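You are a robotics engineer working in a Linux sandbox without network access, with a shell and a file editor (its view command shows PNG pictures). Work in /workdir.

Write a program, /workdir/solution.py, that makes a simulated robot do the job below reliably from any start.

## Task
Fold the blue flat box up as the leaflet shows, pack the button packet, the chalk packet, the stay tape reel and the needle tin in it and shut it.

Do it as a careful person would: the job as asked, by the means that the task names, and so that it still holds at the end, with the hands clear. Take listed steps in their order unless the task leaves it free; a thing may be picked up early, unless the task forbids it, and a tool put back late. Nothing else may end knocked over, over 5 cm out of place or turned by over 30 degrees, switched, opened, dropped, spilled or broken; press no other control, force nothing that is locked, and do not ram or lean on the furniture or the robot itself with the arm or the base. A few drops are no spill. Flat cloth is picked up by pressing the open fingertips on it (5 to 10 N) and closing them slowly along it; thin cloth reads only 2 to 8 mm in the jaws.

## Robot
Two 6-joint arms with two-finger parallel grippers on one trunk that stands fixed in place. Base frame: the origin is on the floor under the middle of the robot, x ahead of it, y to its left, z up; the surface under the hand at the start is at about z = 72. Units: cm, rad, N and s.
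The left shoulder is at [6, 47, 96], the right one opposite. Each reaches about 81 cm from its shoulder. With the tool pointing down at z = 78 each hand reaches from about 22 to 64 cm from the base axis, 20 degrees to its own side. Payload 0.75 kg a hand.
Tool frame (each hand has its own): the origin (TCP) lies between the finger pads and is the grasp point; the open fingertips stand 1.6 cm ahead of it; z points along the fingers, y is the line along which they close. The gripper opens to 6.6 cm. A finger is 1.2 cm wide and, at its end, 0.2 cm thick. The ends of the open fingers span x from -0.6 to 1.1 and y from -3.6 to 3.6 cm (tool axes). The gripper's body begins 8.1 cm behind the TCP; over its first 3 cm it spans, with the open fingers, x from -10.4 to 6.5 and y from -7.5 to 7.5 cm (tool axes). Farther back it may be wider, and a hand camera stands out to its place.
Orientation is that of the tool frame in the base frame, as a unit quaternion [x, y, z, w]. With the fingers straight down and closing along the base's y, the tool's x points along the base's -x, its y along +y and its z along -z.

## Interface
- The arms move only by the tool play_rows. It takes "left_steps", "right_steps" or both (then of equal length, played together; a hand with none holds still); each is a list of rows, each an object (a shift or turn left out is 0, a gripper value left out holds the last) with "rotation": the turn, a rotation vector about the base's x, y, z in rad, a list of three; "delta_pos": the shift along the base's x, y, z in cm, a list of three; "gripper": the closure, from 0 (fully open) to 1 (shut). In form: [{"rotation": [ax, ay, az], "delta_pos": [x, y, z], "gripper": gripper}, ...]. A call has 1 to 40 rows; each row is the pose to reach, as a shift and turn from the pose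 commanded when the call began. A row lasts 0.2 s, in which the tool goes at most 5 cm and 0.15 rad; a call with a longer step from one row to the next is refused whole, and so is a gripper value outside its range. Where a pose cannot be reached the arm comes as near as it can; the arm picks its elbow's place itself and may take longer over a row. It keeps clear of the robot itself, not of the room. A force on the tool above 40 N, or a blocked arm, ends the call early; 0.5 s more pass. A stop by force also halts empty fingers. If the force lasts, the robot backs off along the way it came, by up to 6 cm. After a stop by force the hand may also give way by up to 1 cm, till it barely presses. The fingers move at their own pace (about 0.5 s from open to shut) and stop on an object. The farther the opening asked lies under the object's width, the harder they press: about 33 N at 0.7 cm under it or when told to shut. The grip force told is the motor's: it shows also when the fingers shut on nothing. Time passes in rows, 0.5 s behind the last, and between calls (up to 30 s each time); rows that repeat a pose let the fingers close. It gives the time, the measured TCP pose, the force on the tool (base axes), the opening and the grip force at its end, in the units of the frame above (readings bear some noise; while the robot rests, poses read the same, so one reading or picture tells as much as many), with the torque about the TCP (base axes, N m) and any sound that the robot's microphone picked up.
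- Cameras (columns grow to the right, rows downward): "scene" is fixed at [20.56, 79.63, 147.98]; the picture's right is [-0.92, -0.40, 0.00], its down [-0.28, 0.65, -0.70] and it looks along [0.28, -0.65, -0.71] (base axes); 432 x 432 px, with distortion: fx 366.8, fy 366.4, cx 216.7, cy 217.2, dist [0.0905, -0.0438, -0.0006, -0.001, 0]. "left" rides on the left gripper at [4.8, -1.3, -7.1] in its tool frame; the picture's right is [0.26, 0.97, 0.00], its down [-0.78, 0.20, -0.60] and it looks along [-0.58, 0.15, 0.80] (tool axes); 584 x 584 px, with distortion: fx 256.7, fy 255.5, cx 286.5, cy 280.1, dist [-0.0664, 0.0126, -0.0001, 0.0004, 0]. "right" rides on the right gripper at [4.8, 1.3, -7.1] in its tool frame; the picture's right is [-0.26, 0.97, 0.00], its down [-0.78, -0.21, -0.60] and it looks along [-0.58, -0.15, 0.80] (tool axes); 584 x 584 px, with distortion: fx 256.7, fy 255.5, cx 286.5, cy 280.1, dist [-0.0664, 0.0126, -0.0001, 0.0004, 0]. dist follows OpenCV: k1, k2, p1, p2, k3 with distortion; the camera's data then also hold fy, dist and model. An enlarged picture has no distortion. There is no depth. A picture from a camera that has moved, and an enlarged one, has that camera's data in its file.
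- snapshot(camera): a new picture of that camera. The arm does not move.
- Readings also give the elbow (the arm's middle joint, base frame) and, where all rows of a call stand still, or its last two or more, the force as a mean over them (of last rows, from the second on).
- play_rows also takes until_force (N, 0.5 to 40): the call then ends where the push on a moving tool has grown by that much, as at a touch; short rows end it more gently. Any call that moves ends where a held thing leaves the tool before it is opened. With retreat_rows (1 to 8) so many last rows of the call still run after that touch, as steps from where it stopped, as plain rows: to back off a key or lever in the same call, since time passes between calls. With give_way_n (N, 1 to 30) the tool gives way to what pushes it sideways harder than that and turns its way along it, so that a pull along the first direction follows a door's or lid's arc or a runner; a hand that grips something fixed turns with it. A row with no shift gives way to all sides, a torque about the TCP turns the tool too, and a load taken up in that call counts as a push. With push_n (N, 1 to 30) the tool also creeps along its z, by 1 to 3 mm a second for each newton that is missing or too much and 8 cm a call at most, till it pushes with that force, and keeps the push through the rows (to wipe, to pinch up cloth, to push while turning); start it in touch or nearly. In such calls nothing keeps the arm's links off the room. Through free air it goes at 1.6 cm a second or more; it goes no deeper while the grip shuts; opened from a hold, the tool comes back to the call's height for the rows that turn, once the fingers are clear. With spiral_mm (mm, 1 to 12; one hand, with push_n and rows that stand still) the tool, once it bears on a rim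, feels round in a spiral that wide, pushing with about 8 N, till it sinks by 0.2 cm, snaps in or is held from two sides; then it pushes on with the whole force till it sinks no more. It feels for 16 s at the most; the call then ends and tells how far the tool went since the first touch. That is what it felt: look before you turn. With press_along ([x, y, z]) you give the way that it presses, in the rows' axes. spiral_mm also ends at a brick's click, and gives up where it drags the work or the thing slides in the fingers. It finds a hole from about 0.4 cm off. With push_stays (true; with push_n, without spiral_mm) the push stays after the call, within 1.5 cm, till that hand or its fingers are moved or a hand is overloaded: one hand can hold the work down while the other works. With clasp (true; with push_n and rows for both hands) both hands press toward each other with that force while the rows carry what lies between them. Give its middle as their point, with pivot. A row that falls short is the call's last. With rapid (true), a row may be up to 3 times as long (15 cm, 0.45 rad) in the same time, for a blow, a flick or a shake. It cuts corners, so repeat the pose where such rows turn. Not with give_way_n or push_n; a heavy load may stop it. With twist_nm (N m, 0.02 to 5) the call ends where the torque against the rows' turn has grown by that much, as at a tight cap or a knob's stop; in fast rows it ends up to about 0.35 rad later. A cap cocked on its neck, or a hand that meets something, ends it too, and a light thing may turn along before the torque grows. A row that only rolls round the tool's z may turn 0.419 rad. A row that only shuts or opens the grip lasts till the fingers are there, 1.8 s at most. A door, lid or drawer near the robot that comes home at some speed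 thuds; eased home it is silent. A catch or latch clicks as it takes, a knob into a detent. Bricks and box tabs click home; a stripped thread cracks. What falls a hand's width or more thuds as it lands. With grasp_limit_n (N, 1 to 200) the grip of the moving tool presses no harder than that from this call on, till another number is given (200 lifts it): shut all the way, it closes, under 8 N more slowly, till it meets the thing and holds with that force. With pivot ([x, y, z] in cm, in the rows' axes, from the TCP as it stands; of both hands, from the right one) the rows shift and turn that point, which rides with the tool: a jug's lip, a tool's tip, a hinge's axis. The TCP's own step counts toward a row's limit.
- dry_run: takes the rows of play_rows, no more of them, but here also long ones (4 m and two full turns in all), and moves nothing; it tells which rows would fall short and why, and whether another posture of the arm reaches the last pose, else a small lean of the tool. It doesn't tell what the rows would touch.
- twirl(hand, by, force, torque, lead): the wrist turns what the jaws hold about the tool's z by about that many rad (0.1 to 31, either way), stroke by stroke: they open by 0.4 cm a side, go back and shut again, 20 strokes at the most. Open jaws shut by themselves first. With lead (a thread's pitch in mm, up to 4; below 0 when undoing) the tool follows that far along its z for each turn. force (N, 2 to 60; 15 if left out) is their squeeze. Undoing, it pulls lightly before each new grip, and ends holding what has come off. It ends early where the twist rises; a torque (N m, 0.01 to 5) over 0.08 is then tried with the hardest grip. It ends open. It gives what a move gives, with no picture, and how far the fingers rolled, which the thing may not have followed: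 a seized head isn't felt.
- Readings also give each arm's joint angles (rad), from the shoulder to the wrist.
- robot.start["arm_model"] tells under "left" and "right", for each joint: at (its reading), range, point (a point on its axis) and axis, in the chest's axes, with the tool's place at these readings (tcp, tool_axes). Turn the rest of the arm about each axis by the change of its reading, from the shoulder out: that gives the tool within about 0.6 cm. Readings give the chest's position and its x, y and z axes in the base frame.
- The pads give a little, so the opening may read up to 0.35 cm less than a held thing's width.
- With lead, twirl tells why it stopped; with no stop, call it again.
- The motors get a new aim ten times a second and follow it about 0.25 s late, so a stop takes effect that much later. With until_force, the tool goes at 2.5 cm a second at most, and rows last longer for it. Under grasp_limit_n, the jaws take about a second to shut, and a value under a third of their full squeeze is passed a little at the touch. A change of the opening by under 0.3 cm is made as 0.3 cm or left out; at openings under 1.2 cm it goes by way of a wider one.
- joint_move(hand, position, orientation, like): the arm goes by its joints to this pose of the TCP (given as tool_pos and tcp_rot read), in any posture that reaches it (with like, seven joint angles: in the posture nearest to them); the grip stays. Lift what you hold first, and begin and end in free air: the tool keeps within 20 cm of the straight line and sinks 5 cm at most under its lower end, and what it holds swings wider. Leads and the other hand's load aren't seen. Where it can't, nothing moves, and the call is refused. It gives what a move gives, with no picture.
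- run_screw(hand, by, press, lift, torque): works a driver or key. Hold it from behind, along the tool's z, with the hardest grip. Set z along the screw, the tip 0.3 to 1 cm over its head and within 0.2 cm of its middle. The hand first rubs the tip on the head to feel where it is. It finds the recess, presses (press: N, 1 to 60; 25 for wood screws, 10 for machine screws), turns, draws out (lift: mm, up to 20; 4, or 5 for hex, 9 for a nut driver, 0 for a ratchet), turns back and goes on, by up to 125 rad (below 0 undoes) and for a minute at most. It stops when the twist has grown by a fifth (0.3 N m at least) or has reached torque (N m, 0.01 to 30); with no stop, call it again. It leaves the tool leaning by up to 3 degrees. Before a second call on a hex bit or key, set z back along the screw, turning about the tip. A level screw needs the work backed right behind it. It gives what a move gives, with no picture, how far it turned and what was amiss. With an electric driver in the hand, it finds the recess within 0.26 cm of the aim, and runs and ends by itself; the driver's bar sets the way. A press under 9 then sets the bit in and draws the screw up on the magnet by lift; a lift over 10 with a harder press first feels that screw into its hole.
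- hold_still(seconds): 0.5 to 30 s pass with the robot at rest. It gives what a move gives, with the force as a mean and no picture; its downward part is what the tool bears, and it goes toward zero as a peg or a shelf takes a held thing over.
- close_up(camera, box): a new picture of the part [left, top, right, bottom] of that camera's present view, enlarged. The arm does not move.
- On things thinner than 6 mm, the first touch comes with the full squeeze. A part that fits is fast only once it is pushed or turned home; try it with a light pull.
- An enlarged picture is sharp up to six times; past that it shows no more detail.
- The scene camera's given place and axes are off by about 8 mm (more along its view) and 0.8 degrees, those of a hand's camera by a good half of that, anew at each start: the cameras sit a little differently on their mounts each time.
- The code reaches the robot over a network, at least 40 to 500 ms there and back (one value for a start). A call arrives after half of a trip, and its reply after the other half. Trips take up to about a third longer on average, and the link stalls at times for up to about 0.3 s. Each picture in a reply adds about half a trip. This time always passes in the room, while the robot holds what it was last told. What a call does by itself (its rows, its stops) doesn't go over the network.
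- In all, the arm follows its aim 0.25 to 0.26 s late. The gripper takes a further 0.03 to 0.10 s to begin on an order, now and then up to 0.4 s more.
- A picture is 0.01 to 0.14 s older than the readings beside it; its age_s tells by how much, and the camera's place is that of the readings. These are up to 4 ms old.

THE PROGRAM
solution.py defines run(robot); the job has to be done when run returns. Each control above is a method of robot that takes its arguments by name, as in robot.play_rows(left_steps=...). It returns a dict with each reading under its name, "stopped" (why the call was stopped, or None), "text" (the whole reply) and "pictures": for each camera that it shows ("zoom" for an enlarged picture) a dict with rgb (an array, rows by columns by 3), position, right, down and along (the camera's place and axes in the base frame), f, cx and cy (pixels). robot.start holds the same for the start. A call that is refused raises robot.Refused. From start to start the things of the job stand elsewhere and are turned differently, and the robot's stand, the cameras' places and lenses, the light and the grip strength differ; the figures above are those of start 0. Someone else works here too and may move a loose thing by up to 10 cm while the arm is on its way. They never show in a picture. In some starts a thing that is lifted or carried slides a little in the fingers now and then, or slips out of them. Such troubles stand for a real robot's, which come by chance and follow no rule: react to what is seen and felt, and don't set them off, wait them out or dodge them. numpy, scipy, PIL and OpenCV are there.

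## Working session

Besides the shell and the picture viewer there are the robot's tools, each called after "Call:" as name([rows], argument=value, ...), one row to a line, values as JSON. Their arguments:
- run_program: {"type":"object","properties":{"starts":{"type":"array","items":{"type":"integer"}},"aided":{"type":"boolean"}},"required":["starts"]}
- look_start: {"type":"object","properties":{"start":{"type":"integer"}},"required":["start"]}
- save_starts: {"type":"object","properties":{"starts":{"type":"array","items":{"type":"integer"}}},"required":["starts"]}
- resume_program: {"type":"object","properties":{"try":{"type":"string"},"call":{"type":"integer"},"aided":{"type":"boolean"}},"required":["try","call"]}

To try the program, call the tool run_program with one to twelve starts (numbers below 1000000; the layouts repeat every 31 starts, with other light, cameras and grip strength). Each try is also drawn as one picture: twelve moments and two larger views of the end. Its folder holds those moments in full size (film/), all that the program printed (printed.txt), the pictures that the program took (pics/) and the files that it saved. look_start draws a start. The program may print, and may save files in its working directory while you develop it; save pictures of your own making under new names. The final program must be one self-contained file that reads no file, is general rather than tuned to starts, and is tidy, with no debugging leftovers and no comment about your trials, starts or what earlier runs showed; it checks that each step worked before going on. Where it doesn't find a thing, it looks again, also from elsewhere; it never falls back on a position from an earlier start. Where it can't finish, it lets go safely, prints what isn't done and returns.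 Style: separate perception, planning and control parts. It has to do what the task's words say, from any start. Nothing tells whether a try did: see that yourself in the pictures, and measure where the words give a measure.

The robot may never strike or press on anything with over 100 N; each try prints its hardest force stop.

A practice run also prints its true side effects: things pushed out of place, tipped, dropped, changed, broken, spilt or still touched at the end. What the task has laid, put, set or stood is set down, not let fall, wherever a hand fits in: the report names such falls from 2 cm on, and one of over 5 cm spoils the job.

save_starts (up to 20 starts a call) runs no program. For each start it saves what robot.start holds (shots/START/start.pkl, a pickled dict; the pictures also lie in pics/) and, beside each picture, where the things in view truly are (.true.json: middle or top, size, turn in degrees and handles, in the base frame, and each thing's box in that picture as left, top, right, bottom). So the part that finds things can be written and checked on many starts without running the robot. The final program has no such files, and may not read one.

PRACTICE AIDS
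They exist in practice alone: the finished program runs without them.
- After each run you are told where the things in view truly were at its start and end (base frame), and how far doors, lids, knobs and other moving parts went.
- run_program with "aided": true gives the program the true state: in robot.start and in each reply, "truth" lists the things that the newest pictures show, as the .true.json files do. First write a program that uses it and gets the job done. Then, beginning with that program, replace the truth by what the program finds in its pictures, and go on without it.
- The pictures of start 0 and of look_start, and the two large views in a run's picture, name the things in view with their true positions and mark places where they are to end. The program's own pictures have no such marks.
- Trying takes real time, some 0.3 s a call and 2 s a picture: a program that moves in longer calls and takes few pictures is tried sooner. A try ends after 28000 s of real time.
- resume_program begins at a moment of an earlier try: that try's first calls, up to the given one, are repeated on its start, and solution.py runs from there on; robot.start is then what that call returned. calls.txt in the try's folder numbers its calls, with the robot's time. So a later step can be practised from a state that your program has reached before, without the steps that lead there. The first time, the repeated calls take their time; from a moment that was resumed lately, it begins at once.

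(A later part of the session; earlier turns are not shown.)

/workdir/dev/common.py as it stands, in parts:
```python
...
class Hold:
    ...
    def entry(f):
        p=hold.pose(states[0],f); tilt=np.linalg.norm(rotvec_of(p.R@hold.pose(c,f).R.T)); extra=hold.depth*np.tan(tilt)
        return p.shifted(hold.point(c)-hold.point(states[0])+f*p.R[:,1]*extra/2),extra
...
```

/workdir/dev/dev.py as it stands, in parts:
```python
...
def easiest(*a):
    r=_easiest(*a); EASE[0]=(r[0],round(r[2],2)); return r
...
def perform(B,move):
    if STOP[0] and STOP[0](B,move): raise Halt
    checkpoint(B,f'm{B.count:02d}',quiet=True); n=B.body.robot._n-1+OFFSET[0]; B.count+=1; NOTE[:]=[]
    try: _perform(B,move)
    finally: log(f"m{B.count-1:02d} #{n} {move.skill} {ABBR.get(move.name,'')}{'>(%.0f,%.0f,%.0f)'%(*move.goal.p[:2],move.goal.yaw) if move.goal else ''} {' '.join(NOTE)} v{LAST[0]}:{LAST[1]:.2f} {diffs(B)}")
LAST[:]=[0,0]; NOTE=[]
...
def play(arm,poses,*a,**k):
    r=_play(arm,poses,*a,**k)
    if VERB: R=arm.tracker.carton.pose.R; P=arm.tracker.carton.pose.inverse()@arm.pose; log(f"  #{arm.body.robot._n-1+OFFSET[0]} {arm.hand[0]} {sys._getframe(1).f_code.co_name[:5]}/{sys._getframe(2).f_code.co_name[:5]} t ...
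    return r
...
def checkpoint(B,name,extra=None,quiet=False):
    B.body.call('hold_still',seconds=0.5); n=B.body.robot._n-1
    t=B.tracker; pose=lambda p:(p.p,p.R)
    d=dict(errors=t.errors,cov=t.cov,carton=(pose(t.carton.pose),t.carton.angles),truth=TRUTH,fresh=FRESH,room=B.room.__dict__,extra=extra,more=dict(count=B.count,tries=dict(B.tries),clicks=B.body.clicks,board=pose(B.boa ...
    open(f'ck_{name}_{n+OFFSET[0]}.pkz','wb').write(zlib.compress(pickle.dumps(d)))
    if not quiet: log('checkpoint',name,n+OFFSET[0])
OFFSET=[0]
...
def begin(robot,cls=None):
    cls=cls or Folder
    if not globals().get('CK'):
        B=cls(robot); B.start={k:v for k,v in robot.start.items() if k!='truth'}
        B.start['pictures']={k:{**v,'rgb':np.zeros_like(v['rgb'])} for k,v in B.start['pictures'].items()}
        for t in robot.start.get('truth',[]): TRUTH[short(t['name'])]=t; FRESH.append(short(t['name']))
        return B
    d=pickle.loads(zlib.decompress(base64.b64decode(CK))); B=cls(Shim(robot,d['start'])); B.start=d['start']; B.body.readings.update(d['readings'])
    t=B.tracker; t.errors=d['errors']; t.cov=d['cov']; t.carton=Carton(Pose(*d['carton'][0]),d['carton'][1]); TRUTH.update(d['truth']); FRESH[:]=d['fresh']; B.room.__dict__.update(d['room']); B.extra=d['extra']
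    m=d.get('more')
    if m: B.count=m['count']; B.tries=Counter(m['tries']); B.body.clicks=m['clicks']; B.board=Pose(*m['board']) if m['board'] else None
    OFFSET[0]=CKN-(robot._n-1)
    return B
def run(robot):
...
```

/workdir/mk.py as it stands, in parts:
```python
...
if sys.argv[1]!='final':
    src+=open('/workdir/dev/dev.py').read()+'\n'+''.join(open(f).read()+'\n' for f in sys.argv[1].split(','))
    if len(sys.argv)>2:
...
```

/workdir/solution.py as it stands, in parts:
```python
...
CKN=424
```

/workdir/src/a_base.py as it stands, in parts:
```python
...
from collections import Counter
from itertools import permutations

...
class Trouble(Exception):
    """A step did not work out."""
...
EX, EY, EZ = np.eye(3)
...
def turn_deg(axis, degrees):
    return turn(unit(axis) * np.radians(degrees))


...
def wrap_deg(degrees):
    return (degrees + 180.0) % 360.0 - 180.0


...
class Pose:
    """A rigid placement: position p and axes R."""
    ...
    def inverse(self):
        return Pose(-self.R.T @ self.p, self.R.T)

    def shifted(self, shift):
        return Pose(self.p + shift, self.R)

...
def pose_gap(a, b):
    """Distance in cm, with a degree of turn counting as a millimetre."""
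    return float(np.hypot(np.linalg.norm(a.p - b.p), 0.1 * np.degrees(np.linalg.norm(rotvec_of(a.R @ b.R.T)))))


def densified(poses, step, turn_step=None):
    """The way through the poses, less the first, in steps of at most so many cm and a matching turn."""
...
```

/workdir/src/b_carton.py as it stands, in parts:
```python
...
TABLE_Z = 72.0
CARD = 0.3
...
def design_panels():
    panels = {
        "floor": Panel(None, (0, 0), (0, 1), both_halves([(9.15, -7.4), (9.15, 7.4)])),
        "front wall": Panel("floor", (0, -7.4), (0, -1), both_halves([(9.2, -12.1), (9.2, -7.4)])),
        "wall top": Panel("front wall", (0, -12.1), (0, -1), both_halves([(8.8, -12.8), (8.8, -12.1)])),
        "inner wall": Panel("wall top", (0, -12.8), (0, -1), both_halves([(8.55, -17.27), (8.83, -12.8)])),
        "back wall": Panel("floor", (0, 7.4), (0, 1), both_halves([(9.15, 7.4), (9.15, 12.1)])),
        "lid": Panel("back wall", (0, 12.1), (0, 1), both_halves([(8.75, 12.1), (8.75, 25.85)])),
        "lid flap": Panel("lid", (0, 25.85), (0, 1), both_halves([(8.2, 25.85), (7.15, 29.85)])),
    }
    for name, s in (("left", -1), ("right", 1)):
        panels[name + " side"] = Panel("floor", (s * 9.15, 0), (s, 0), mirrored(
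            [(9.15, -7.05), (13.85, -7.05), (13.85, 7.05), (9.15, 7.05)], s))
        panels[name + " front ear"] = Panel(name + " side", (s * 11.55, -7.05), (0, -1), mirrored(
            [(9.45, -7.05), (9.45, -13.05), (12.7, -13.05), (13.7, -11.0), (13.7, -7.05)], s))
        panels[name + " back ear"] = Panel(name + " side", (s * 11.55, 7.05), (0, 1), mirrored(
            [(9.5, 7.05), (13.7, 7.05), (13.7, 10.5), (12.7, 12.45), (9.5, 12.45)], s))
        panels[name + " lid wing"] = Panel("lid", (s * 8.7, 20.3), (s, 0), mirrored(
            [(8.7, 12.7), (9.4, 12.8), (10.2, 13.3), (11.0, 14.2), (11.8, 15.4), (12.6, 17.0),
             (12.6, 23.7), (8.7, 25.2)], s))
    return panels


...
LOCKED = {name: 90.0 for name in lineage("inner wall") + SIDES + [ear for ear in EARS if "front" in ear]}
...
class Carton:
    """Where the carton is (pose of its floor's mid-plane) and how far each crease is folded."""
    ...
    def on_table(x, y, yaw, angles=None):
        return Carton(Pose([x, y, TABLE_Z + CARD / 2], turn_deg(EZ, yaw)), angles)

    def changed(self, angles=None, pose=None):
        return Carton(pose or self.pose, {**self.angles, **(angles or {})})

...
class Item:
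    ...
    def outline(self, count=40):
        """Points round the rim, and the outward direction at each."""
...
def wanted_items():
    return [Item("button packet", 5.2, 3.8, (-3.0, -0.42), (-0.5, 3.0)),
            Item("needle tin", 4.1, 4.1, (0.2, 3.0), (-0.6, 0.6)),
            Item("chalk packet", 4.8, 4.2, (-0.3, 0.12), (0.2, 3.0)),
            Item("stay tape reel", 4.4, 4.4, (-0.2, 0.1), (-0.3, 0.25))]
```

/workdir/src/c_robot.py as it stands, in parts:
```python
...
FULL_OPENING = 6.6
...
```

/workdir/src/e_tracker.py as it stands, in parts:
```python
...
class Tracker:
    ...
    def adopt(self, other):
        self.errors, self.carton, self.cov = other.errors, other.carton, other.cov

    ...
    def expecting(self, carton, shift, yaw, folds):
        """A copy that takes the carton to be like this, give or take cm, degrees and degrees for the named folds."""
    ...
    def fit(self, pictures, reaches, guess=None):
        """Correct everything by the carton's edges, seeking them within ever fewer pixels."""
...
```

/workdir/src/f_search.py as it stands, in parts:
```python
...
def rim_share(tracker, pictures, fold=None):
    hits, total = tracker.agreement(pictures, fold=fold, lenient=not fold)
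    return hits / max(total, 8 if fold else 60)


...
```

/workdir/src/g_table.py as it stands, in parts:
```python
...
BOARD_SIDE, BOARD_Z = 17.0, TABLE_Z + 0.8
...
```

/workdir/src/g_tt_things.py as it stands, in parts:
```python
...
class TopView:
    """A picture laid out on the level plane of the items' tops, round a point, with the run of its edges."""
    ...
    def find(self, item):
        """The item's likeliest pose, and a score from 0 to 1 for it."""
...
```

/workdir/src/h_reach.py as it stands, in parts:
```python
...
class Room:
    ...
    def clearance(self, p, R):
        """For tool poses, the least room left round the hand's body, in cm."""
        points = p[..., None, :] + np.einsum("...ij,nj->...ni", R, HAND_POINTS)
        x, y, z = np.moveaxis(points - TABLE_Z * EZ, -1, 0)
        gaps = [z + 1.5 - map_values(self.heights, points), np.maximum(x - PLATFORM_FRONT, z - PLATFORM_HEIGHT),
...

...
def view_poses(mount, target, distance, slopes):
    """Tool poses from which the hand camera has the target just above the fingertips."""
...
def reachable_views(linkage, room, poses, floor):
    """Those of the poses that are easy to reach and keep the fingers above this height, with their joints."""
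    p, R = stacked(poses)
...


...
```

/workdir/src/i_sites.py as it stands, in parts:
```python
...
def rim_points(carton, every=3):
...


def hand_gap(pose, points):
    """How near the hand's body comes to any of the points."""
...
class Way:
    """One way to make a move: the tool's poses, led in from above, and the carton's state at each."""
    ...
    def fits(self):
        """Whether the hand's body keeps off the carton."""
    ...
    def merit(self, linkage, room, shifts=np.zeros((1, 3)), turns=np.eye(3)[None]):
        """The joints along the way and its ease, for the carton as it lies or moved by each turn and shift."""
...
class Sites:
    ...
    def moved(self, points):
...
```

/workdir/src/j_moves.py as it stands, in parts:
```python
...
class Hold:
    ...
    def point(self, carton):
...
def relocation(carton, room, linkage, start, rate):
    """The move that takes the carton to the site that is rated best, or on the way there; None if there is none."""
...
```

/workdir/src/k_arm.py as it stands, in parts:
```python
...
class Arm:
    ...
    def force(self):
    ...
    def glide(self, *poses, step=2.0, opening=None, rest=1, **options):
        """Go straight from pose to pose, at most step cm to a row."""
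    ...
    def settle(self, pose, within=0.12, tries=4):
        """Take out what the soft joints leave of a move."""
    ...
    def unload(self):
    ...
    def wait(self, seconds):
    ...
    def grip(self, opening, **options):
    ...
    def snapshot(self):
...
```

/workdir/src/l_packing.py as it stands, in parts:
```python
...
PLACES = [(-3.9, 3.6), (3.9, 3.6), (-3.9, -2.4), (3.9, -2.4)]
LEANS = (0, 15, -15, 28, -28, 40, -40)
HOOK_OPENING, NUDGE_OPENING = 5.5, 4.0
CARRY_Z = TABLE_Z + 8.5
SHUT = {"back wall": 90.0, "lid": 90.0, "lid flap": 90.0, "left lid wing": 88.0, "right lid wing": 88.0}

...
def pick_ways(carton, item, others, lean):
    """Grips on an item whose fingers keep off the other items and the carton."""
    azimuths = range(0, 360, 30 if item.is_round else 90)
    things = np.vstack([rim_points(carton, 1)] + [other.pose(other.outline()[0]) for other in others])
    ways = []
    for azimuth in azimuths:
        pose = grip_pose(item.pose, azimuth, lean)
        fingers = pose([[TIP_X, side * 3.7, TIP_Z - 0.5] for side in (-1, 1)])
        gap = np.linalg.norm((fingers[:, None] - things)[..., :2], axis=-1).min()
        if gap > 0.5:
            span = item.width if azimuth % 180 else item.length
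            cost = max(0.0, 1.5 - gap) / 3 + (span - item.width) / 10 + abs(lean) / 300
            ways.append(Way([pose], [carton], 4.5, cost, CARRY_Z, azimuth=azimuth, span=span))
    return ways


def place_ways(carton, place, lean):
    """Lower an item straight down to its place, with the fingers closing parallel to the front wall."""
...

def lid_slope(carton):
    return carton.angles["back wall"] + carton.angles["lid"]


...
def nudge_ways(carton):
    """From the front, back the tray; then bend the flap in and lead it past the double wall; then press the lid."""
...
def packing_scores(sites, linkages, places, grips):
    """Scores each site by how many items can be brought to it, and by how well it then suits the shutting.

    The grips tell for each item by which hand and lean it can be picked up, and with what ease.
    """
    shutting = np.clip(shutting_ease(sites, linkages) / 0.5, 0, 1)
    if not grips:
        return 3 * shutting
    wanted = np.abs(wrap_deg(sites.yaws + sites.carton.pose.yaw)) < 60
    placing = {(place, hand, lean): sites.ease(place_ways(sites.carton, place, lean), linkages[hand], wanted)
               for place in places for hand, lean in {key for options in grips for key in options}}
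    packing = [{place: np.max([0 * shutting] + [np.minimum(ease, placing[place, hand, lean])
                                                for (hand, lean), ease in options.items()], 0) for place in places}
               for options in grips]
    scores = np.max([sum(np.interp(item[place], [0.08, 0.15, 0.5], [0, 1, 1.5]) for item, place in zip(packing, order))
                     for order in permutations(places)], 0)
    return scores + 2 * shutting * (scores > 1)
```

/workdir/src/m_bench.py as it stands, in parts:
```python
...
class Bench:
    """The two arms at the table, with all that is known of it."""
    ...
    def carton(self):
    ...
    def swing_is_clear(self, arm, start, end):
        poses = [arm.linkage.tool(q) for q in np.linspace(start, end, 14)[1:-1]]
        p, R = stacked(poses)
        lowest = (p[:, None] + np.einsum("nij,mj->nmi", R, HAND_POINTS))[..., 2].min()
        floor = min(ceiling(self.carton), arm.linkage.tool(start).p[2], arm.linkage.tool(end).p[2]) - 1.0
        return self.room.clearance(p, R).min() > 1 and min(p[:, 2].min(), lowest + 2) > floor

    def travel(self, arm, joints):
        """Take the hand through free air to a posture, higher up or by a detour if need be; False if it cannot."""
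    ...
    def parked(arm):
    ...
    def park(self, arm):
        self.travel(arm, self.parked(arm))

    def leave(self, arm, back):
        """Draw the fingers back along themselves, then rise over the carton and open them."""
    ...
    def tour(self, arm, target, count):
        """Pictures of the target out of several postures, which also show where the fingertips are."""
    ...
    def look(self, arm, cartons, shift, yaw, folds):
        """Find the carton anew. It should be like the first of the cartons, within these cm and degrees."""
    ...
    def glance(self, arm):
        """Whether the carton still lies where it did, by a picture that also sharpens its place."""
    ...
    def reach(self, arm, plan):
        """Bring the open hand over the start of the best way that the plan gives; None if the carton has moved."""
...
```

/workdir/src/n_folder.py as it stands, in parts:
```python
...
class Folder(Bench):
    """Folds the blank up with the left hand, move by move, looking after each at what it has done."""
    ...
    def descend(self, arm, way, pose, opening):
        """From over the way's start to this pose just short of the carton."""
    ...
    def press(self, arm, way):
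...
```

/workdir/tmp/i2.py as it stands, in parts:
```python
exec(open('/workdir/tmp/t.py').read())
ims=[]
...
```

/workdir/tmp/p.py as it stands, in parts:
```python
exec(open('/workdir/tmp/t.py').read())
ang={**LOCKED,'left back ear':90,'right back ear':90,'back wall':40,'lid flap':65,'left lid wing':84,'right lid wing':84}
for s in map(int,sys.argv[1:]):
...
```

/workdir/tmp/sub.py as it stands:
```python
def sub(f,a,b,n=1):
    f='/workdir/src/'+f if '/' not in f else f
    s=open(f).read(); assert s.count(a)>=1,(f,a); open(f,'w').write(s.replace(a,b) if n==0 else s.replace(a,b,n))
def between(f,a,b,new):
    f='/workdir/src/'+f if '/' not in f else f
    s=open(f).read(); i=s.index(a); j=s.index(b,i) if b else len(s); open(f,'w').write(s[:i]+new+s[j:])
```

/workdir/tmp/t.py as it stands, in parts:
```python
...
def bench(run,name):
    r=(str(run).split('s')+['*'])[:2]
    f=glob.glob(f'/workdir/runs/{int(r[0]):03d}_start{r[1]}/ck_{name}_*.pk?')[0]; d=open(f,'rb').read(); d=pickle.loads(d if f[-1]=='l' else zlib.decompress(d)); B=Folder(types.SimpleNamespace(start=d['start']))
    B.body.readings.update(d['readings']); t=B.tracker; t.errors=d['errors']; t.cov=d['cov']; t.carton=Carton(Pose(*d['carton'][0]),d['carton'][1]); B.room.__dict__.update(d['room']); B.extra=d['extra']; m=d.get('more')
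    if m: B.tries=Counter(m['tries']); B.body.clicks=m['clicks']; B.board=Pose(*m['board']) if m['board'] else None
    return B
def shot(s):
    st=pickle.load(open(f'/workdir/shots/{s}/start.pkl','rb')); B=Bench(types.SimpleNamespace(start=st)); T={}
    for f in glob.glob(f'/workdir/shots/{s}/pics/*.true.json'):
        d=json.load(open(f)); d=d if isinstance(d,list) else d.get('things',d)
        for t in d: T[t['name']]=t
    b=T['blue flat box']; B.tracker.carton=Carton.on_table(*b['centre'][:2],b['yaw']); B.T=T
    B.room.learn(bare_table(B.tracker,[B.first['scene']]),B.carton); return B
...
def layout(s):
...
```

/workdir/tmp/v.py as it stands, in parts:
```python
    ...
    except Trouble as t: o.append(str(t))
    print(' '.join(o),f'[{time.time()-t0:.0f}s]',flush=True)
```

```bash
cd /workdir; git init -q . 2>/dev/null; git add src dev mk.py sheet.py >/dev/null; git -c user.name=a -c user.email=a@b commit -qm "before packing"; python3 - <<'EOF'
exec(open('/workdir/tmp/sub.py').read())
sub('b_carton.py','(-0.3, 0.12), (0.2, 3.0)','(-0.3, 0.12), (0.12, 3.0)')
sub('l_packing.py','''def lid_slope(carton):''','''def transfer_ways(carton, pick, place):
    """Lift an item, carry it level and lower it, turning it either way round; low if nothing stands in the way."""
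    start, end = pick.poses[0], place.poses[-1]
    yaw, points, ways = Pose(R=end.R @ start.R.T).yaw, rim_points(carton), []
    for spun in (yaw, yaw - 360 * np.sign(yaw)):
        shares = np.linspace(0, 1, int(max(abs(spun) / 12, np.linalg.norm(end.p - start.p) / 3)) + 2)
        track = start.p + np.outer(shares, end.p - start.p)
        near = np.linalg.norm((track[:, None] - points)[..., :2], axis=-1).min(0) < 4.0
        height = max(CARRY_Z, points[near, 2].max(initial=0.0) + 3.5)
        carry = [Pose([x, y, height], turn_deg(EZ, share * spun) @ start.R) for share, (x, y, _) in zip(shares, track)]
        poses = [start, *carry, end]
        ways.append(Way(poses, [carton] * len(poses), 4.5, pick.cost + place.cost + (height - CARRY_Z) / 50, CARRY_Z,
                        foot=place.foot))
    return ways


def is_inside(item, carton):
    """Whether an item lies in the tray, clear of where the lid's wings and flap go down."""
    x, y, _ = carton.pose.inverse()(item.pose(item.outline()[0])).T
    return np.abs(x).max() < 8.2 and y.min() > -5.8 and y.max() < 7.5


def free_places(carton, others):
    """The places in the tray at which no other item is in the way of an item and the fingers."""
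    points = np.vstack([[99.0] * 3] + [carton.pose.inverse()(item.pose(item.outline()[0])) for item in others])
    return [place for place in PLACES if (np.abs(points[:, :2] - place) - [3.7, 2.7]).max(1).min() > 0]


def rated(ways, linkage, room):
    """The ways that an arm can follow, each after its ease less its cost, the best first."""
    eases = [way.merit(linkage, room)[1][0] if way.fits() else -1.0 for way in ways]
    return sorted(((min(ease, 0.6) - way.cost, way) for ease, way in zip(eases, ways) if ease > 0.1),
                  key=lambda entry: -entry[0])


def grips_for(carton, item, others, linkages, room):
    """For each hand and lean with which the item can be picked up, the rated ways to do so."""
    grips = {(hand, lean): rated(pick_ways(carton, item, others, lean), linkages[hand], room)
             for hand in linkages for lean in LEANS}
    return {key: picks for key, picks in grips.items() if picks}


def best_transfer(carton, grips, places, linkages, room):
    """The hand and the way that best bring an item to one of the places; None if there is none."""
    pairs = [(min(picking, placing) + 0.1 * (picking + placing), hand, pick, place)
             for (hand, lean), picks in grips.items() for picking, pick in picks[:6] for placing, place in
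             rated([way for spot in places for way in place_ways(carton, spot, lean)], linkages[hand], room)]
    options = []
    for hope, hand, pick, place in sorted(pairs, key=lambda pair: -pair[0])[:60]:
        options += [(ease, hand, way) for ease, way in rated(transfer_ways(carton, pick, place), linkages[hand], room)]
        if any(ease > hope - 0.15 for ease, _, _ in options):
            break
    return max(options, key=lambda option: option[0])[1:] if options else None


def lid_slope(carton):''')
sub('l_packing.py','''    pairs = [(min(picking, placing) + 0.1 * (picking + placing), hand, pick, place)
             for (hand, lean), picks in grips.items() for picking, pick in picks[:6] for placing, place in
             rated([way for spot in places for way in place_ways(carton, spot, lean)], linkages[hand], room)]
    options = []
''','''    pairs, options = [], []
    for (hand, lean), picks in grips.items():
        for placing, place in rated([way for spot in places for way in place_ways(carton, spot, lean)],
                                    linkages[hand], room):
            pairs += [(min(picking, placing), hand, pick, place) for picking, pick in picks[:6]]
''')
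sub('l_packing.py','''ease, placing[place, hand, lean])
                                                for (hand, lean), ease in options.items()]''','''picks[0][0] + 0.1, placing[place, hand, lean])
                                                for (hand, lean), picks in options.items()]''')
sub('l_packing.py','''for order in permutations(places)], 0)''','''for order in permutations(places)], 0)''')
sub('l_packing.py','''    """Scores each site by how many items can be brought to it, and by how well it then suits the shutting.

    The grips tell for each item by which hand and lean it can be picked up, and with what ease.
    """''','''    """Scores each site by how many items can be brought to it with their grips, and by how it suits the shutting."""''')
sub('l_packing.py','''azimuth=azimuth, span=span))''','''))''')
sub('l_packing.py','''CARRY_Z, ))''','''CARRY_Z))''')
sub('m_bench.py','''        return self.room.clearance(p, R).min() > 1 and min(p[:, 2].min(), lowest + 2) > floor''','''        points = rim_points(self.carton)
        gap = min(min(hand_gap(pose, points), np.linalg.norm(points - pose.p + 1.5 * EZ, axis=1).min() - 1) for pose in poses)
        return min(self.room.clearance(p, R).min(), gap) > 1 and min(p[:, 2].min(), lowest + 2) > floor''')
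EOF
cat > src/o_packer.py <<'EOF'


# ---------------------------------------------------------------- control: packing and shutting

class Packer(Folder):
    """Brings the items into the folded tray with whichever hand suits."""

    def __init__(self, robot):
        super().__init__(robot)
        self.items = wanted_items()

    def other(self, arm):
        return self.right if arm is self.left else self.left

    def relocate(self, rate):
        """Slide the tray to the site that is rated best, with whatever lies in it."""
        self.park(self.right)
        move = relocation(self.carton, self.room, self.left.linkage, self.left.joints, rate)
        self.tries["relocate"] += 1
        if move is None or self.tries["relocate"] > 10:
            raise Trouble("no place was found for the box that both hands reach")
        self.perform(move)

    def shutting_site(self):
        linkages = self.tracker.linkages
        while min(easiest(plan(self.carton), arm.linkage, self.room, arm.joints)[2]
                  for plan, arm in ((nudge_ways, self.right), (hook_ways, self.left))) < 0.08:
            self.relocate(lambda sites: packing_scores(sites, linkages, [], []))

    def calibrate(self, arm):
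        """Learn the other arm's errors from pictures of the tray, whose place is known."""
        self.park(self.other(arm))
        for _ in range(2):
            pictures = self.tour(arm, self.carton.pose([0, 2, 3]), 7)
            trial = self.tracker.expecting(self.carton, 0.2, 0.5, {})
            trial.fit(pictures, (40, 40, 30, 30, 20, 20, 14, 10, 7, 5, 3, 3))
            if rim_share(trial, pictures) > 0.55:
                return self.tracker.adopt(trial)
        raise Trouble(f"the {arm.hand} hand's camera did not make out the box")

    def support(self, point):
        """The point, at the height of what an item would stand on there."""
        if (np.abs(self.carton.pose.inverse()(point)[:2]) < [9.2, 7.4]).all():
            return np.array([*point[:2], TABLE_Z + CARD])
        on_board = self.board and np.abs(self.board.inverse()(point)[:2]).max() < BOARD_SIDE / 2
        return np.array([*point[:2], BOARD_Z if on_board else TABLE_Z])

    def spot(self, item, picture, middle, radius):
        """Note where the item lies, if the picture shows it within the radius."""
        camera = self.tracker.camera(picture)[0]
        pose, score = TopView(picture, camera, self.support(middle), radius).find(item)
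        if score > 0.4 and abs(self.support(pose.p)[2] - pose.p[2]) > 0.1:
            pose, score = TopView(picture, camera, self.support(pose.p), 2.0).find(item)
        if score > 0.65:
            item.pose = pose
            item.place = self.carton.pose.inverse() @ pose if is_inside(item, self.carton) else None
        return score > 0.65

    def overviews(self, target):
        """Pictures of a spot on the table, one after another, each from another side."""
        eyes = []
        for arm in (self.right, self.left):
            mount = self.tracker.mount(arm.hand)
            poses, postures = reachable_views(arm.linkage, self.room, view_poses(mount, target, 25, (90, 72, 55)),
                                              TABLE_Z + 11)
            for _ in range(min(2, len(poses))):
                cameras = np.array([pose(mount.p) for pose in poses])
                merits = 0.3 * cameras[:, 2] - 0.3 * np.abs(postures - arm.joints).sum(1)
                index = np.argmax(merits - sum(4 * np.exp(-np.linalg.norm(cameras - eye, axis=1) / 10) for eye in eyes))
                eyes.append(cameras[index])
                self.park(self.other(arm))
                if self.travel(arm, postures[index]):
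                    yield arm.snapshot()

    def search(self, items, first):
        """Look for the items about a spot, then in the tray, then all round."""
        ring = [first + 14 * turn_deg(EZ, bearing)[:, 0] for bearing in range(0, 360, 60)]
        for target, views in [(first, 3), (self.carton.pose.p, 2)] + [(spot, 1) for spot in ring]:
            for picture in islice(self.overviews(self.support(target)), views):
                items = [item for item in items if not self.spot(item, picture, target, 15.0)]
                if not items:
                    return
        for item in items:
            item.pose = None

    def others(self, item):
        for other in self.items:
            if other.place:
                other.pose = self.carton.pose @ other.place
        return [other for other in self.items if other.pose and other is not item]

    def pack(self):
        linkages = self.tracker.linkages
        self.search(self.items, self.board.p if self.board else np.array([42.0, -12.0, TABLE_Z]))
        while todo := [item for item in self.items if item.pose and not item.place and self.tries[item.name] < 6]:
            grips = {item: grips_for(self.carton, item, self.others(item), linkages, self.room) for item in todo}
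            for item in sorted(todo, key=lambda item: len(grips[item])):
                places = free_places(self.carton, self.others(item))
                if transfer := best_transfer(self.carton, grips[item], places, linkages, self.room):
                    self.transfer(item, self.arms[transfer[0]], transfer[1])
                    break
            else:
                self.relocate(lambda sites: packing_scores(sites, linkages, places, list(grips.values())))

    def transfer(self, item, arm, way):
        self.tries[item.name] += 1
        self.park(self.other(arm))
        planned = item.pose
        if not self.travel(arm, way.merit(arm.linkage, self.room)[0][0, 0]) or not arm.glide(way.hover):
            return self.search([item], planned.p)
        if not self.spot(item, arm.snapshot(), planned.p, 4.0):
            arm.glide(way.top)
            return self.search([item], planned.p)
        spun = wrap_deg(4 * (item.pose.yaw - planned.yaw)) / 4
        if np.linalg.norm(item.pose.p - planned.p) > 1.5 or abs(spun) > 15:
            return arm.glide(way.top)
        try:
            self.pick(arm, Pose(way.poses[0].p + item.pose.p - planned.p, turn_deg(EZ, spun) @ way.poses[0].R))
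            self.carry(arm, way)
        except Mishap:
            arm.grip(arm.opening + 1.0, grasp_limit_n=200)
        released = arm.pose.p
        arm.glide(Pose([*released[:2], max(CARRY_Z, released[2]) + 1], arm.pose.R))
        arm.grip(FULL_OPENING)
        if not self.spot(item, arm.snapshot(), released, 4.0):
            self.search([item], released)

    def pick(self, arm, pose):
        """Feel for the ground beside the item, then grip it lightly just above that."""
        above = pose.shifted(-1.6 * pose.R[:, 2] / -pose.R[2, 2])
        arm.glide(above)
        arm.settle(above, 0.15, 2)
        if not arm.glide(pose.shifted(0.2 * EZ), step=0.4, until_force=12) and arm.force[2] > 9:
            raise Mishap
        arm.press(9 * EZ, 4.0)
        self.play(arm, [Pose([*pose.p[:2], arm.pose.p[2] + 0.4], pose.R)] * 3)
        self.play(arm, [arm.pose] * 3, 0.0, grasp_limit_n=10)
        if not 3.2 < arm.opening < 5.6:
            raise Mishap

    def carry(self, arm, way):
        """Take the gripped item over to its place and set it down; back where it was if the tray has moved."""
        start, place, width = arm.pose, self.carton.pose.inverse() @ way.poses[-1], arm.opening
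        path = densified([start, Pose([*start.p[:2], way.poses[1].p[2]], start.R), *way.poses[2:-1]], 2.0)
        self.play(arm, path + path[-1:] * 2, holding=True)
        if arm.opening < width - 1.0:
            raise Mishap
        if self.glance(arm):
            return self.set_down(arm, self.carton.pose @ place)
        self.play(arm, path[::-1], holding=True)
        self.set_down(arm, start)
        self.leave(arm, 0.0)
        self.look(arm, [self.carton], 5, 20, {})

    def set_down(self, arm, pose):
        above = pose.shifted(1.5 * EZ)
        if not arm.glide(Pose([*pose.p[:2], arm.pose.p[2]], pose.R), above, step=1.0, holding=True):
            raise Mishap
        arm.settle(above, 0.15, 2)
        arm.glide(pose.shifted(-0.15 * EZ), step=0.3, until_force=8)
        arm.play([arm.pose] * 3, arm.opening + 1.1, grasp_limit_n=200)


class Job(Packer):
    """Shuts the lid with both hands."""

    def shut(self):
        left, right = self.left, self.right
        self.park(left)
        if self.reach(right, nudge_ways) is None or (hook := self.reach(left, hook_ways)) is None:
            return
        nudge = min(nudge_ways(self.carton), key=lambda way: pose_gap(way.top, right.pose))
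        self.descend(right, nudge, nudge.parts["back"][0], NUDGE_OPENING)
        self.descend(left, hook, hook.poses[0], HOOK_OPENING)
        self.mark("ready")
        left.glide(*hook.poses[1:-2], step=0.7, rest=3)
        self.mark("ajar")
        right.glide(*nudge.parts["tuck"][:3], step=1.5)
        self.mark("atflap")
        right.glide(*nudge.parts["tuck"][3:], step=0.4, rest=3)
        self.mark("tucked")
        left.glide(hook.poses[-2], step=0.4, rest=3)
        self.mark("lid78")
        right.glide(*nudge.parts["clear"], step=1.0)
        self.mark("clear")
        left.glide(hook.poses[-1], step=0.3, rest=3)
        self.mark("lid88")
        right.glide(*nudge.parts["press"], step=1.0)
        right.press(15 * EZ, 4.0)
        self.mark("pressed")
        self.leave(left, 4.0)
        self.mark("leftoff")
        right.wait(20)
        right.unload()
        self.leave(right, 3.0)
        self.mark("rightoff")
EOF
python3 - <<'EOF'
exec(open('/workdir/tmp/sub.py').read())
sub('a_base.py','import permutations','import islice, permutations')
sub('m_bench.py','''        self.travel(arm, self.parked(arm))
''','''        if np.abs(arm.joints - self.parked(arm)).max() > 0.2:
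            self.travel(arm, self.parked(arm))
''')
sub('/workdir/dev/dev.py',"board=pose(B.board) if B.board else None)","board=pose(B.board) if B.board else None,items=[(i.pose and pose(i.pose),i.place and pose(i.place)) for i in getattr(B,'items',[])])")
sub('/workdir/dev/dev.py',"    OFFSET[0]=CKN","    for i,(a,b) in zip(getattr(B,'items',[]),(m or {}).get('items',[])): i.pose=a and Pose(*a); i.place=b and Pose(*b)\n    OFFSET[0]=CKN")
sub('/workdir/tmp/t.py',"B=Folder(types","B=Job(types")
sub('/workdir/tmp/t.py',"B=Bench(types","B=Job(types")
sub('/workdir/tmp/t.py',"if m['board'] else None\n","if m['board'] else None\n    for i,(a,b) in zip(B.items,(m or {}).get('items',[])): i.pose=a and Pose(*a); i.place=b and Pose(*b)\n")
EOF
cat > tmp/p2.py <<'EOF'
exec(open('/workdir/tmp/t.py').read())
ang={**LOCKED,'left back ear':90,'right back ear':90,'back wall':40,'lid flap':65,'left lid wing':84,'right lid wing':84}
for s in map(int,sys.argv[1:]):
    B=layout(s); t0=time.time(); B.tracker.carton=B.carton.changed(ang); L=B.tracker.linkages; o=[]
    for it in B.items: it.pose=Pose([*B.T[it.name]['centre'][:2],72.8],turn_deg(EZ,B.T[it.name]['yaw'])) if it.name in B.T else None
    def perform(move): B.tracker.carton=B.carton.changed(pose=move.goal); o.append('>(%.0f,%.0f,%.0f)'%(*move.goal.p[:2],move.goal.yaw))
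    def transfer(item,arm,way):
        item.pose=way.foot; item.place=B.carton.pose.inverse()@way.foot; o.append(f"{item.name[:2]}:{arm.hand[0]}{np.degrees(np.arccos(-way.poses[0].R[2,2])):.0f} e{way.merit(arm.linkage,B.room)[1][0]:.2f} z{way.poses[1].p[2]-72:.0f}")
    B.perform=perform; B.transfer=transfer; B.park=lambda a:0; B.search=lambda *a:0
    try: B.shutting_site(); o.append('|'); B.pack(); o.append('|'); B.shutting_site()
    except Trouble as t: o.append(str(t))
    print(s,' '.join(o),f'{time.time()-t0:.0f}s',flush=True)
EOF
nproc; (python3 tmp/p2.py 0 1 2 3 4 5 6 7 8 9 & python3 tmp/p2.py 10 11 12 13 14 15 16 17 18 19; wait)
```

```text
2
10 >(31,22,-11) | bu:l28 e0.62 z8 st:l0 e0.67 z8 ch:l0 e0.91 z8 ne:l15 e0.64 z8 | 13s
0 >(38,14,2) | >(39,-4,-14) bu:r28 e0.64 z8 ne:r0 e0.69 z8 ch:r15 e0.68 z8 st:r28 e0.63 z8 | 50s
11 >(34,16,6) | bu:l28 e0.15 z8 ne:l28 e0.10 z8 >(32,6,-2) ch:r15 e0.56 z8 st:r28 e0.64 z8 | 42s
12 >(34,22,-23) | bu:l15 e0.65 z8 ch:l15 e0.68 z8 ne:l0 e0.89 z8 st:l0 e0.65 z8 | 8s
1 >(36,9,-34) | bu:r28 e0.60 z8 ne:r28 e0.53 z8 >(31,2,-10) ch:r15 e0.57 z8 st:r28 e0.62 z8 | 27s
13 >(36,19,-27) | st:l28 e0.64 z8 >(36,9,-27) bu:r28 e0.58 z8 ne:r28 e0.56 z8 no place was found for the box that both hands reach 43s
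2 >(39,18,-20) | bu:l28 e0.33 z8 st:l28 e0.53 z8 >(33,8,-12) ne:r28 e0.74 z8 ch:r28 e0.57 z8 | 38s
14 >(35,20,-19) | ne:l28 e0.27 z8 ch:l28 e0.53 z8 bu:l15 e0.59 z8 st:l0 e0.61 z8 | 10s
15 | bu:r28 e0.22 z8 >(36,0,-24) ne:r15 e0.79 z8 ch:r28 e0.68 z8 st:r28 e0.58 z8 | 22s
3 >(30,20,-1) | st:l28 e0.43 z8 bu:l28 e0.64 z8 >(32,12,-1) ch:r28 e0.53 z8 no place was found for the box that both hands reach 35s
16 | bu:r28 e0.36 z8 ne:r28 e0.23 z8 >(37,-2,-20) ch:r15 e0.59 z8 st:r28 e0.67 z8 | 25s
4 >(33,14,13) | bu:l15 e0.25 z8 ch:r28 e0.26 z8 ne:l28 e0.57 z8 >(30,10,-3) st:r28 e0.49 z8 | 28s
17 | bu:l28 e0.15 z8 >(32,8,-7) ne:r28 e0.60 z8 ch:r15 e0.56 z8 st:r28 e0.15 z8 | 17s
18 >(43,14,-12) | >(36,4,-4) bu:r28 e0.15 z8 st:r28 e0.46 z8 ne:r28 e0.61 z8 ch:r28 e0.19 z8 | 23s
5 | >(36,0,-25) bu:r15 e0.88 z8 ne:r15 e0.80 z8 ch:r28 e0.67 z8 st:r28 e0.59 z8 | 29s
6 >(34,18,-7) | ch:l28 e0.10 z8 ne:l15 e0.59 z8 st:l28 e0.29 z8 bu:l15 e0.73 z8 | 11s
19 >(38,19,-27) | st:l28 e0.24 z8 >(30,2,5) bu:r15 e0.71 z8 ne:r15 e0.54 z8 ch:r28 e0.53 z8 | 25s
7 >(38,17,-34) | st:l28 e0.23 z8 >(31,4,-10) ne:r15 e0.71 z8 ch:r0 e0.50 z8 bu:r28 e0.47 z8 | 36s
8 >(32,20,-6) | bu:l28 e0.31 z8 st:l15 e0.70 z8 ne:l28 e0.66 z8 ch:l0 e0.72 z8 | 12s
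9 >(38,14,4) | ne:l28 e0.62 z8 >(33,14,-20) ch:r28 e0.14 z8 bu:r28 e0.24 z8 no place was found for the box that both hands reach 51sbash: git: command not found
bash: git: command not found
```

```bash
cd /workdir; mkdir -p bak; cp -r src bak/src_$(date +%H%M); python3 - <<'EOF'
exec(open('/workdir/tmp/sub.py').read())
between('l_packing.py','def best_transfer','def lid_slope','''def best_transfer(carton, grips, place, linkages, room):
    """The ease, the hand and the way that best bring an item to the place."""
    pairs = [(min(picking, placing), hand, pick, way) for (hand, lean), picks in grips.items()
             for placing, way in rated(place_ways(carton, place, lean), linkages[hand], room)
             for picking, pick in picks[:6]]
    options = [(-1.0, None, None)]
    for hope, hand, pick, way in sorted(pairs, key=lambda pair: -pair[0])[:20]:
        options += [(ease, hand, way) for ease, way in rated(transfer_ways(carton, pick, way), linkages[hand], room)]
        if any(ease > hope - 0.15 for ease, _, _ in options):
            break
    return max(options, key=lambda option: option[0])


def worth(ease):
    return np.interp(ease, [-0.05, 0.0, 0.4], [0, 1, 1.5])


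def packing_plan(carton, grips, places, linkages, room):
    """For as many items as may be, each to its own place: ease, hand, way and item; the hardest comes first.

    The front places suit fewer grips, so they are given away first.
    """
    options = {(item, place): (*best_transfer(carton, grips[item], place, linkages, room), item)
               for item in grips for place in places}
    count = min(len(grips), len(places))
    pairs = max((list(zip(items, order)) for items in combinations(grips, count) for order in permutations(places, count)),
                key=lambda pairs: sum(worth(options[pair][0]) * (1 - 0.02 * pair[1][1]) for pair in pairs))
    return sorted((options[pair] for pair in pairs if options[pair][1]), key=lambda option: option[0])


''')
between('l_packing.py','    packing = [{place','    return scores + 2','''    packing = [{place: np.max([shutting * 0 - 1] + [
        np.minimum(picks[0][0], np.where(placing[place, hand, lean] > 0.05, placing[place, hand, lean] - 0.1, -1))
        for (hand, lean), picks in options.items()], 0) for place in places} for options in grips]
    scores = np.max([sum(worth(item[place]) for item, place in zip(packing, order)) for order in permutations(places)], 0)
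''')
sub('a_base.py','import islice','import combinations, islice')
between('o_packer.py','    def pack(self):','    def transfer(','''    def pack(self):
        linkages = self.tracker.linkages
        self.search(self.items, self.board.p if self.board else np.array([42.0, -12.0, TABLE_Z]))
        while todo := [item for item in self.items if item.pose and not item.place and self.tries[item.name] < 6]:
            grips = {item: grips_for(self.carton, item, self.others(item), linkages, self.room) for item in todo}
            places = free_places(self.carton, self.others(None))
            plan = packing_plan(self.carton, grips, places, linkages, self.room)
            if not plan or (not self.tries["relocate"] and (len(plan) < len(todo) or plan[0][0] < 0.2)):
                self.relocate(lambda sites: packing_scores(sites, linkages, places, list(grips.values())))
            elif not self.tries["calibrate"]:
                self.calibrate(self.right)
                self.search(todo, np.mean([item.pose.p for item in todo], 0))
            else:
                _, hand, way, item = plan[0]
                self.transfer(item, self.arms[hand], way)

''')
sub('o_packer.py','''        self.park(self.other(arm))
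        for _ in range(2):''','''        self.tries["calibrate"] += 1
        self.park(self.other(arm))
        for _ in range(2):''')
sub('/workdir/tmp/p2.py',"try: B.shutting_site(); o.append('|'); B.pack()","B.calibrate=lambda a:(B.tries.update(['calibrate']),o.append('cal'))\n    try: B.pack()")
EOF
(python3 tmp/p2.py 0 1 2 3 4 5 6 7 8 9 & python3 tmp/p2.py 10 11 12 13 14 15 16 17 18 19; wait)
```

```text
10 cal bu:l28 e0.63 z8 ne:l15 e0.65 z8 ch:l0 e0.91 z8 st:l0 e0.67 z8 | >(31,22,-11) 16s
0 >(39,-4,-14) cal bu:r28 e0.64 z8 ne:r28 e0.61 z8 st:r15 e0.78 z8 ch:r0 e0.75 z8 | 33s
11 >(32,6,-2) cal bu:r28 e0.25 z8 ne:r28 e0.55 z8 st:r28 e0.64 z8 ch:r15 e0.56 z8 | 33s
1 >(33,4,-18) cal ne:r28 e0.49 z8 st:r28 e0.57 z8 bu:r15 e0.64 z8 ch:r15 e0.68 z8 | 21s
12 cal bu:l15 e0.65 z8 ch:l15 e0.68 z8 ne:l0 e0.89 z8 st:l0 e0.65 z8 | >(34,22,-23) 13s
2 >(32,8,-4) cal ch:r28 e0.41 z8 st:l28 e0.53 z8 bu:r28 e0.55 z8 ne:r15 e0.62 z8 | 34s
13 >(32,10,-3) cal ch:r28 e0.24 z8 bu:r28 e0.41 z8 ne:r28 e0.66 z8 st:l28 e0.64 z8 | 30s
14 >(35,20,-19) cal ne:l28 e0.27 z8 ch:l28 e0.54 z8 bu:l15 e0.59 z8 st:l0 e0.61 z8 | 22s
3 >(33,14,-17) cal ne:r28 e0.20 z8 ch:r28 e0.31 z8 st:l28 e0.43 z8 bu:l28 e0.66 z8 | 26s
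4 >(32,10,-3) cal bu:l15 e0.25 z8 st:r28 e0.41 z8 ne:l28 e0.59 z8 ch:r28 e0.66 z8 | 29s
15 >(36,0,-24) cal ch:r28 e0.58 z8 bu:r28 e0.67 z8 ne:r15 e0.88 z8 st:r15 e0.79 z8 | 30s
16 >(37,-2,-20) cal ne:r28 e0.68 z8 bu:r15 e0.59 z8 st:r15 e0.71 z8 ch:r0 e0.68 z8 | 35s
5 >(36,0,-25) cal ne:r28 e0.59 z8 bu:r28 e0.67 z8 ch:r15 e0.68 z8 st:r15 e0.80 z8 | 36s
17 >(32,8,-7) cal ne:r28 e0.15 z8 bu:r28 e0.40 z8 st:r28 e0.59 z8 ch:r15 e0.56 z8 | 23s
6 >(35,20,-15) cal ch:l28 e0.10 z8 st:l28 e0.29 z8 ne:l15 e0.59 z8 bu:l15 e0.73 z8 | 23s
18 >(36,4,-4) cal bu:r28 e0.15 z8 st:r28 e0.47 z8 ne:r28 e0.61 z8 ch:r15 e0.59 z8 | 18s
7 >(31,4,-10) cal ch:r28 e0.49 z8 bu:r28 e0.60 z8 ne:r0 e0.50 z8 st:r15 e0.71 z8 | 27s
19 >(31,4,-11) cal ch:r28 e0.51 z8 bu:r28 e0.56 z8 ne:r0 e0.49 z8 st:r15 e0.72 z8 | 22s
8 >(32,20,-6) cal bu:l28 e0.31 z8 ne:l28 e0.64 z8 st:l15 e0.70 z8 ch:l0 e0.71 z8 | 21s
9 >(33,14,-20) cal st:r28 e0.24 z8 bu:r28 e0.29 z8 ne:l28 e0.62 z8 no place was found for the box that both hands reach 37s
```

```bash
cd /workdir; cat > tmp/p3.py <<'EOF'
exec(open('/workdir/tmp/t.py').read())
B=layout(9); L=B.tracker.linkages
for it in B.items: it.pose=Pose([*B.T[it.name]['centre'][:2],72.8],turn_deg(EZ,B.T[it.name]['yaw']))
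far=B.carton.changed(pose=Pose([200,0,72]))
print(B.room.edge,B.room.far)
for it in B.items:
    print(it.name,it.pose.p,it.pose.yaw,{(h[0],l):[round(w.merit(L[h],B.room)[1][0],2) for w in pick_ways(far,it,[],l)][:4] for h in L for l in (0,15,28,40)} if it.name[0]=='c' else '')
EOF
python3 tmp/p3.py
```

```text
24.0 75.0
button packet [ 41.4 -10.   72.8] 4.0 
needle tin [40.8 -1.4 72.8] 4.0 
chalk packet [49.4 -0.9 72.8] 4.0 {('l', 0): [np.float64(-0.78), np.float64(-0.77), np.float64(-0.71), np.float64(-0.72)], ('l', 15): [np.float64(-1.53), np.float64(-1.38), np.float64(-0.43), np.float64(-0.67)], ('l', 28): [np.float64(-2.16), np.float64(-1.9), np.float64(0.07), np.float64(-0.21)], ('l', 40): [np.float64(-2.68), np.float64(-2.36), np.float64(0.17), np.float64(-0.11)], ('r', 0): [np.float64(-0.63), np.float64(-0.63), np.float64(-0.63), np.float64(-0.63)], ('r', 15): [np.float64(-0.23), np.float64(-1.29), np.float64(-1.24), np.float64(-0.15)], ('r', 28): [np.float64(0.08), np.float64(-1.89), np.float64(-1.8), np.float64(0.15)], ('r', 40): [np.float64(0.14), np.float64(-2.39), np.float64(-2.28), np.float64(0.22)]}
stay tape reel [50.  -9.5 72.8] 4.0 
```

```bash
cd /workdir; cat > tmp/p3.py <<'EOF'
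exec(open('/workdir/tmp/t.py').read())
B=layout(9); L=B.tracker.linkages
ang={**LOCKED,'left back ear':90,'right back ear':90,'back wall':40,'lid flap':65,'left lid wing':84,'right lid wing':84}
for it in B.items: it.pose=Pose([*B.T[it.name]['centre'][:2],72.8],turn_deg(EZ,B.T[it.name]['yaw']))
c=Carton.on_table(33,14,-20,ang); it=B.items[2]
g=grips_for(c,it,B.others(it),L,B.room); print({k:[(round(e,2),w.poses[0].R[:,0].round(1)) for e,w in v] for k,v in g.items()})
for (h,l) in g:
    for pl in PLACES:
        print(h,l,pl,[(round(e,2),[(round(t.merit(L[h],B.room)[1][0],2),t.fits()) for t in transfer_ways(c,g[h,l][0][1],w)]) for e,w in rated(place_ways(c,pl,l),L[h],B.room)])
EOF
python3 tmp/p3.py | sed 's/np.float64//g; s/np.True_/T/g; s/np.False_/F/g'
```

```text
{('left', 40): [((-0.02), array([ 0.1, -0.8,  0.6]))], ('left', -40): [((-0.03), array([-0.1,  0.8, -0.6]))], ('right', 28): [((0.06), array([0.9, 0.1, 0.5]))], ('right', -28): [((0.04), array([-0.9, -0.1, -0.5]))], ('right', 40): [((0.08), array([0.8, 0.1, 0.6])), ((-0.06), array([-0.1,  0.8,  0.6]))], ('right', -40): [((0.08), array([-0.8, -0.1, -0.6])), ((-0.06), array([ 0.1, -0.8, -0.6]))]}
left 40 (-3.9, 3.6) []
left 40 (3.9, 3.6) []
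left 40 (-3.9, -2.4) []
left 40 (3.9, -2.4) []
left -40 (-3.9, 3.6) []
left -40 (3.9, 3.6) []
left -40 (-3.9, -2.4) []
left -40 (3.9, -2.4) []
right 28 (-3.9, 3.6) []
right 28 (3.9, 3.6) []
right 28 (-3.9, -2.4) []
right 28 (3.9, -2.4) []
right -28 (-3.9, 3.6) []
right -28 (3.9, 3.6) []
right -28 (-3.9, -2.4) [((0.23), [((0.14), T), ((-1.83), T)])]
right -28 (3.9, -2.4) [((0.17), [((0.14), T), ((-1.95), T)])]
right 40 (-3.9, 3.6) []
right 40 (3.9, 3.6) []
right 40 (-3.9, -2.4) []
right 40 (3.9, -2.4) []
right -40 (-3.9, 3.6) []
right -40 (3.9, 3.6) []
right -40 (-3.9, -2.4) []
right -40 (3.9, -2.4) []
```

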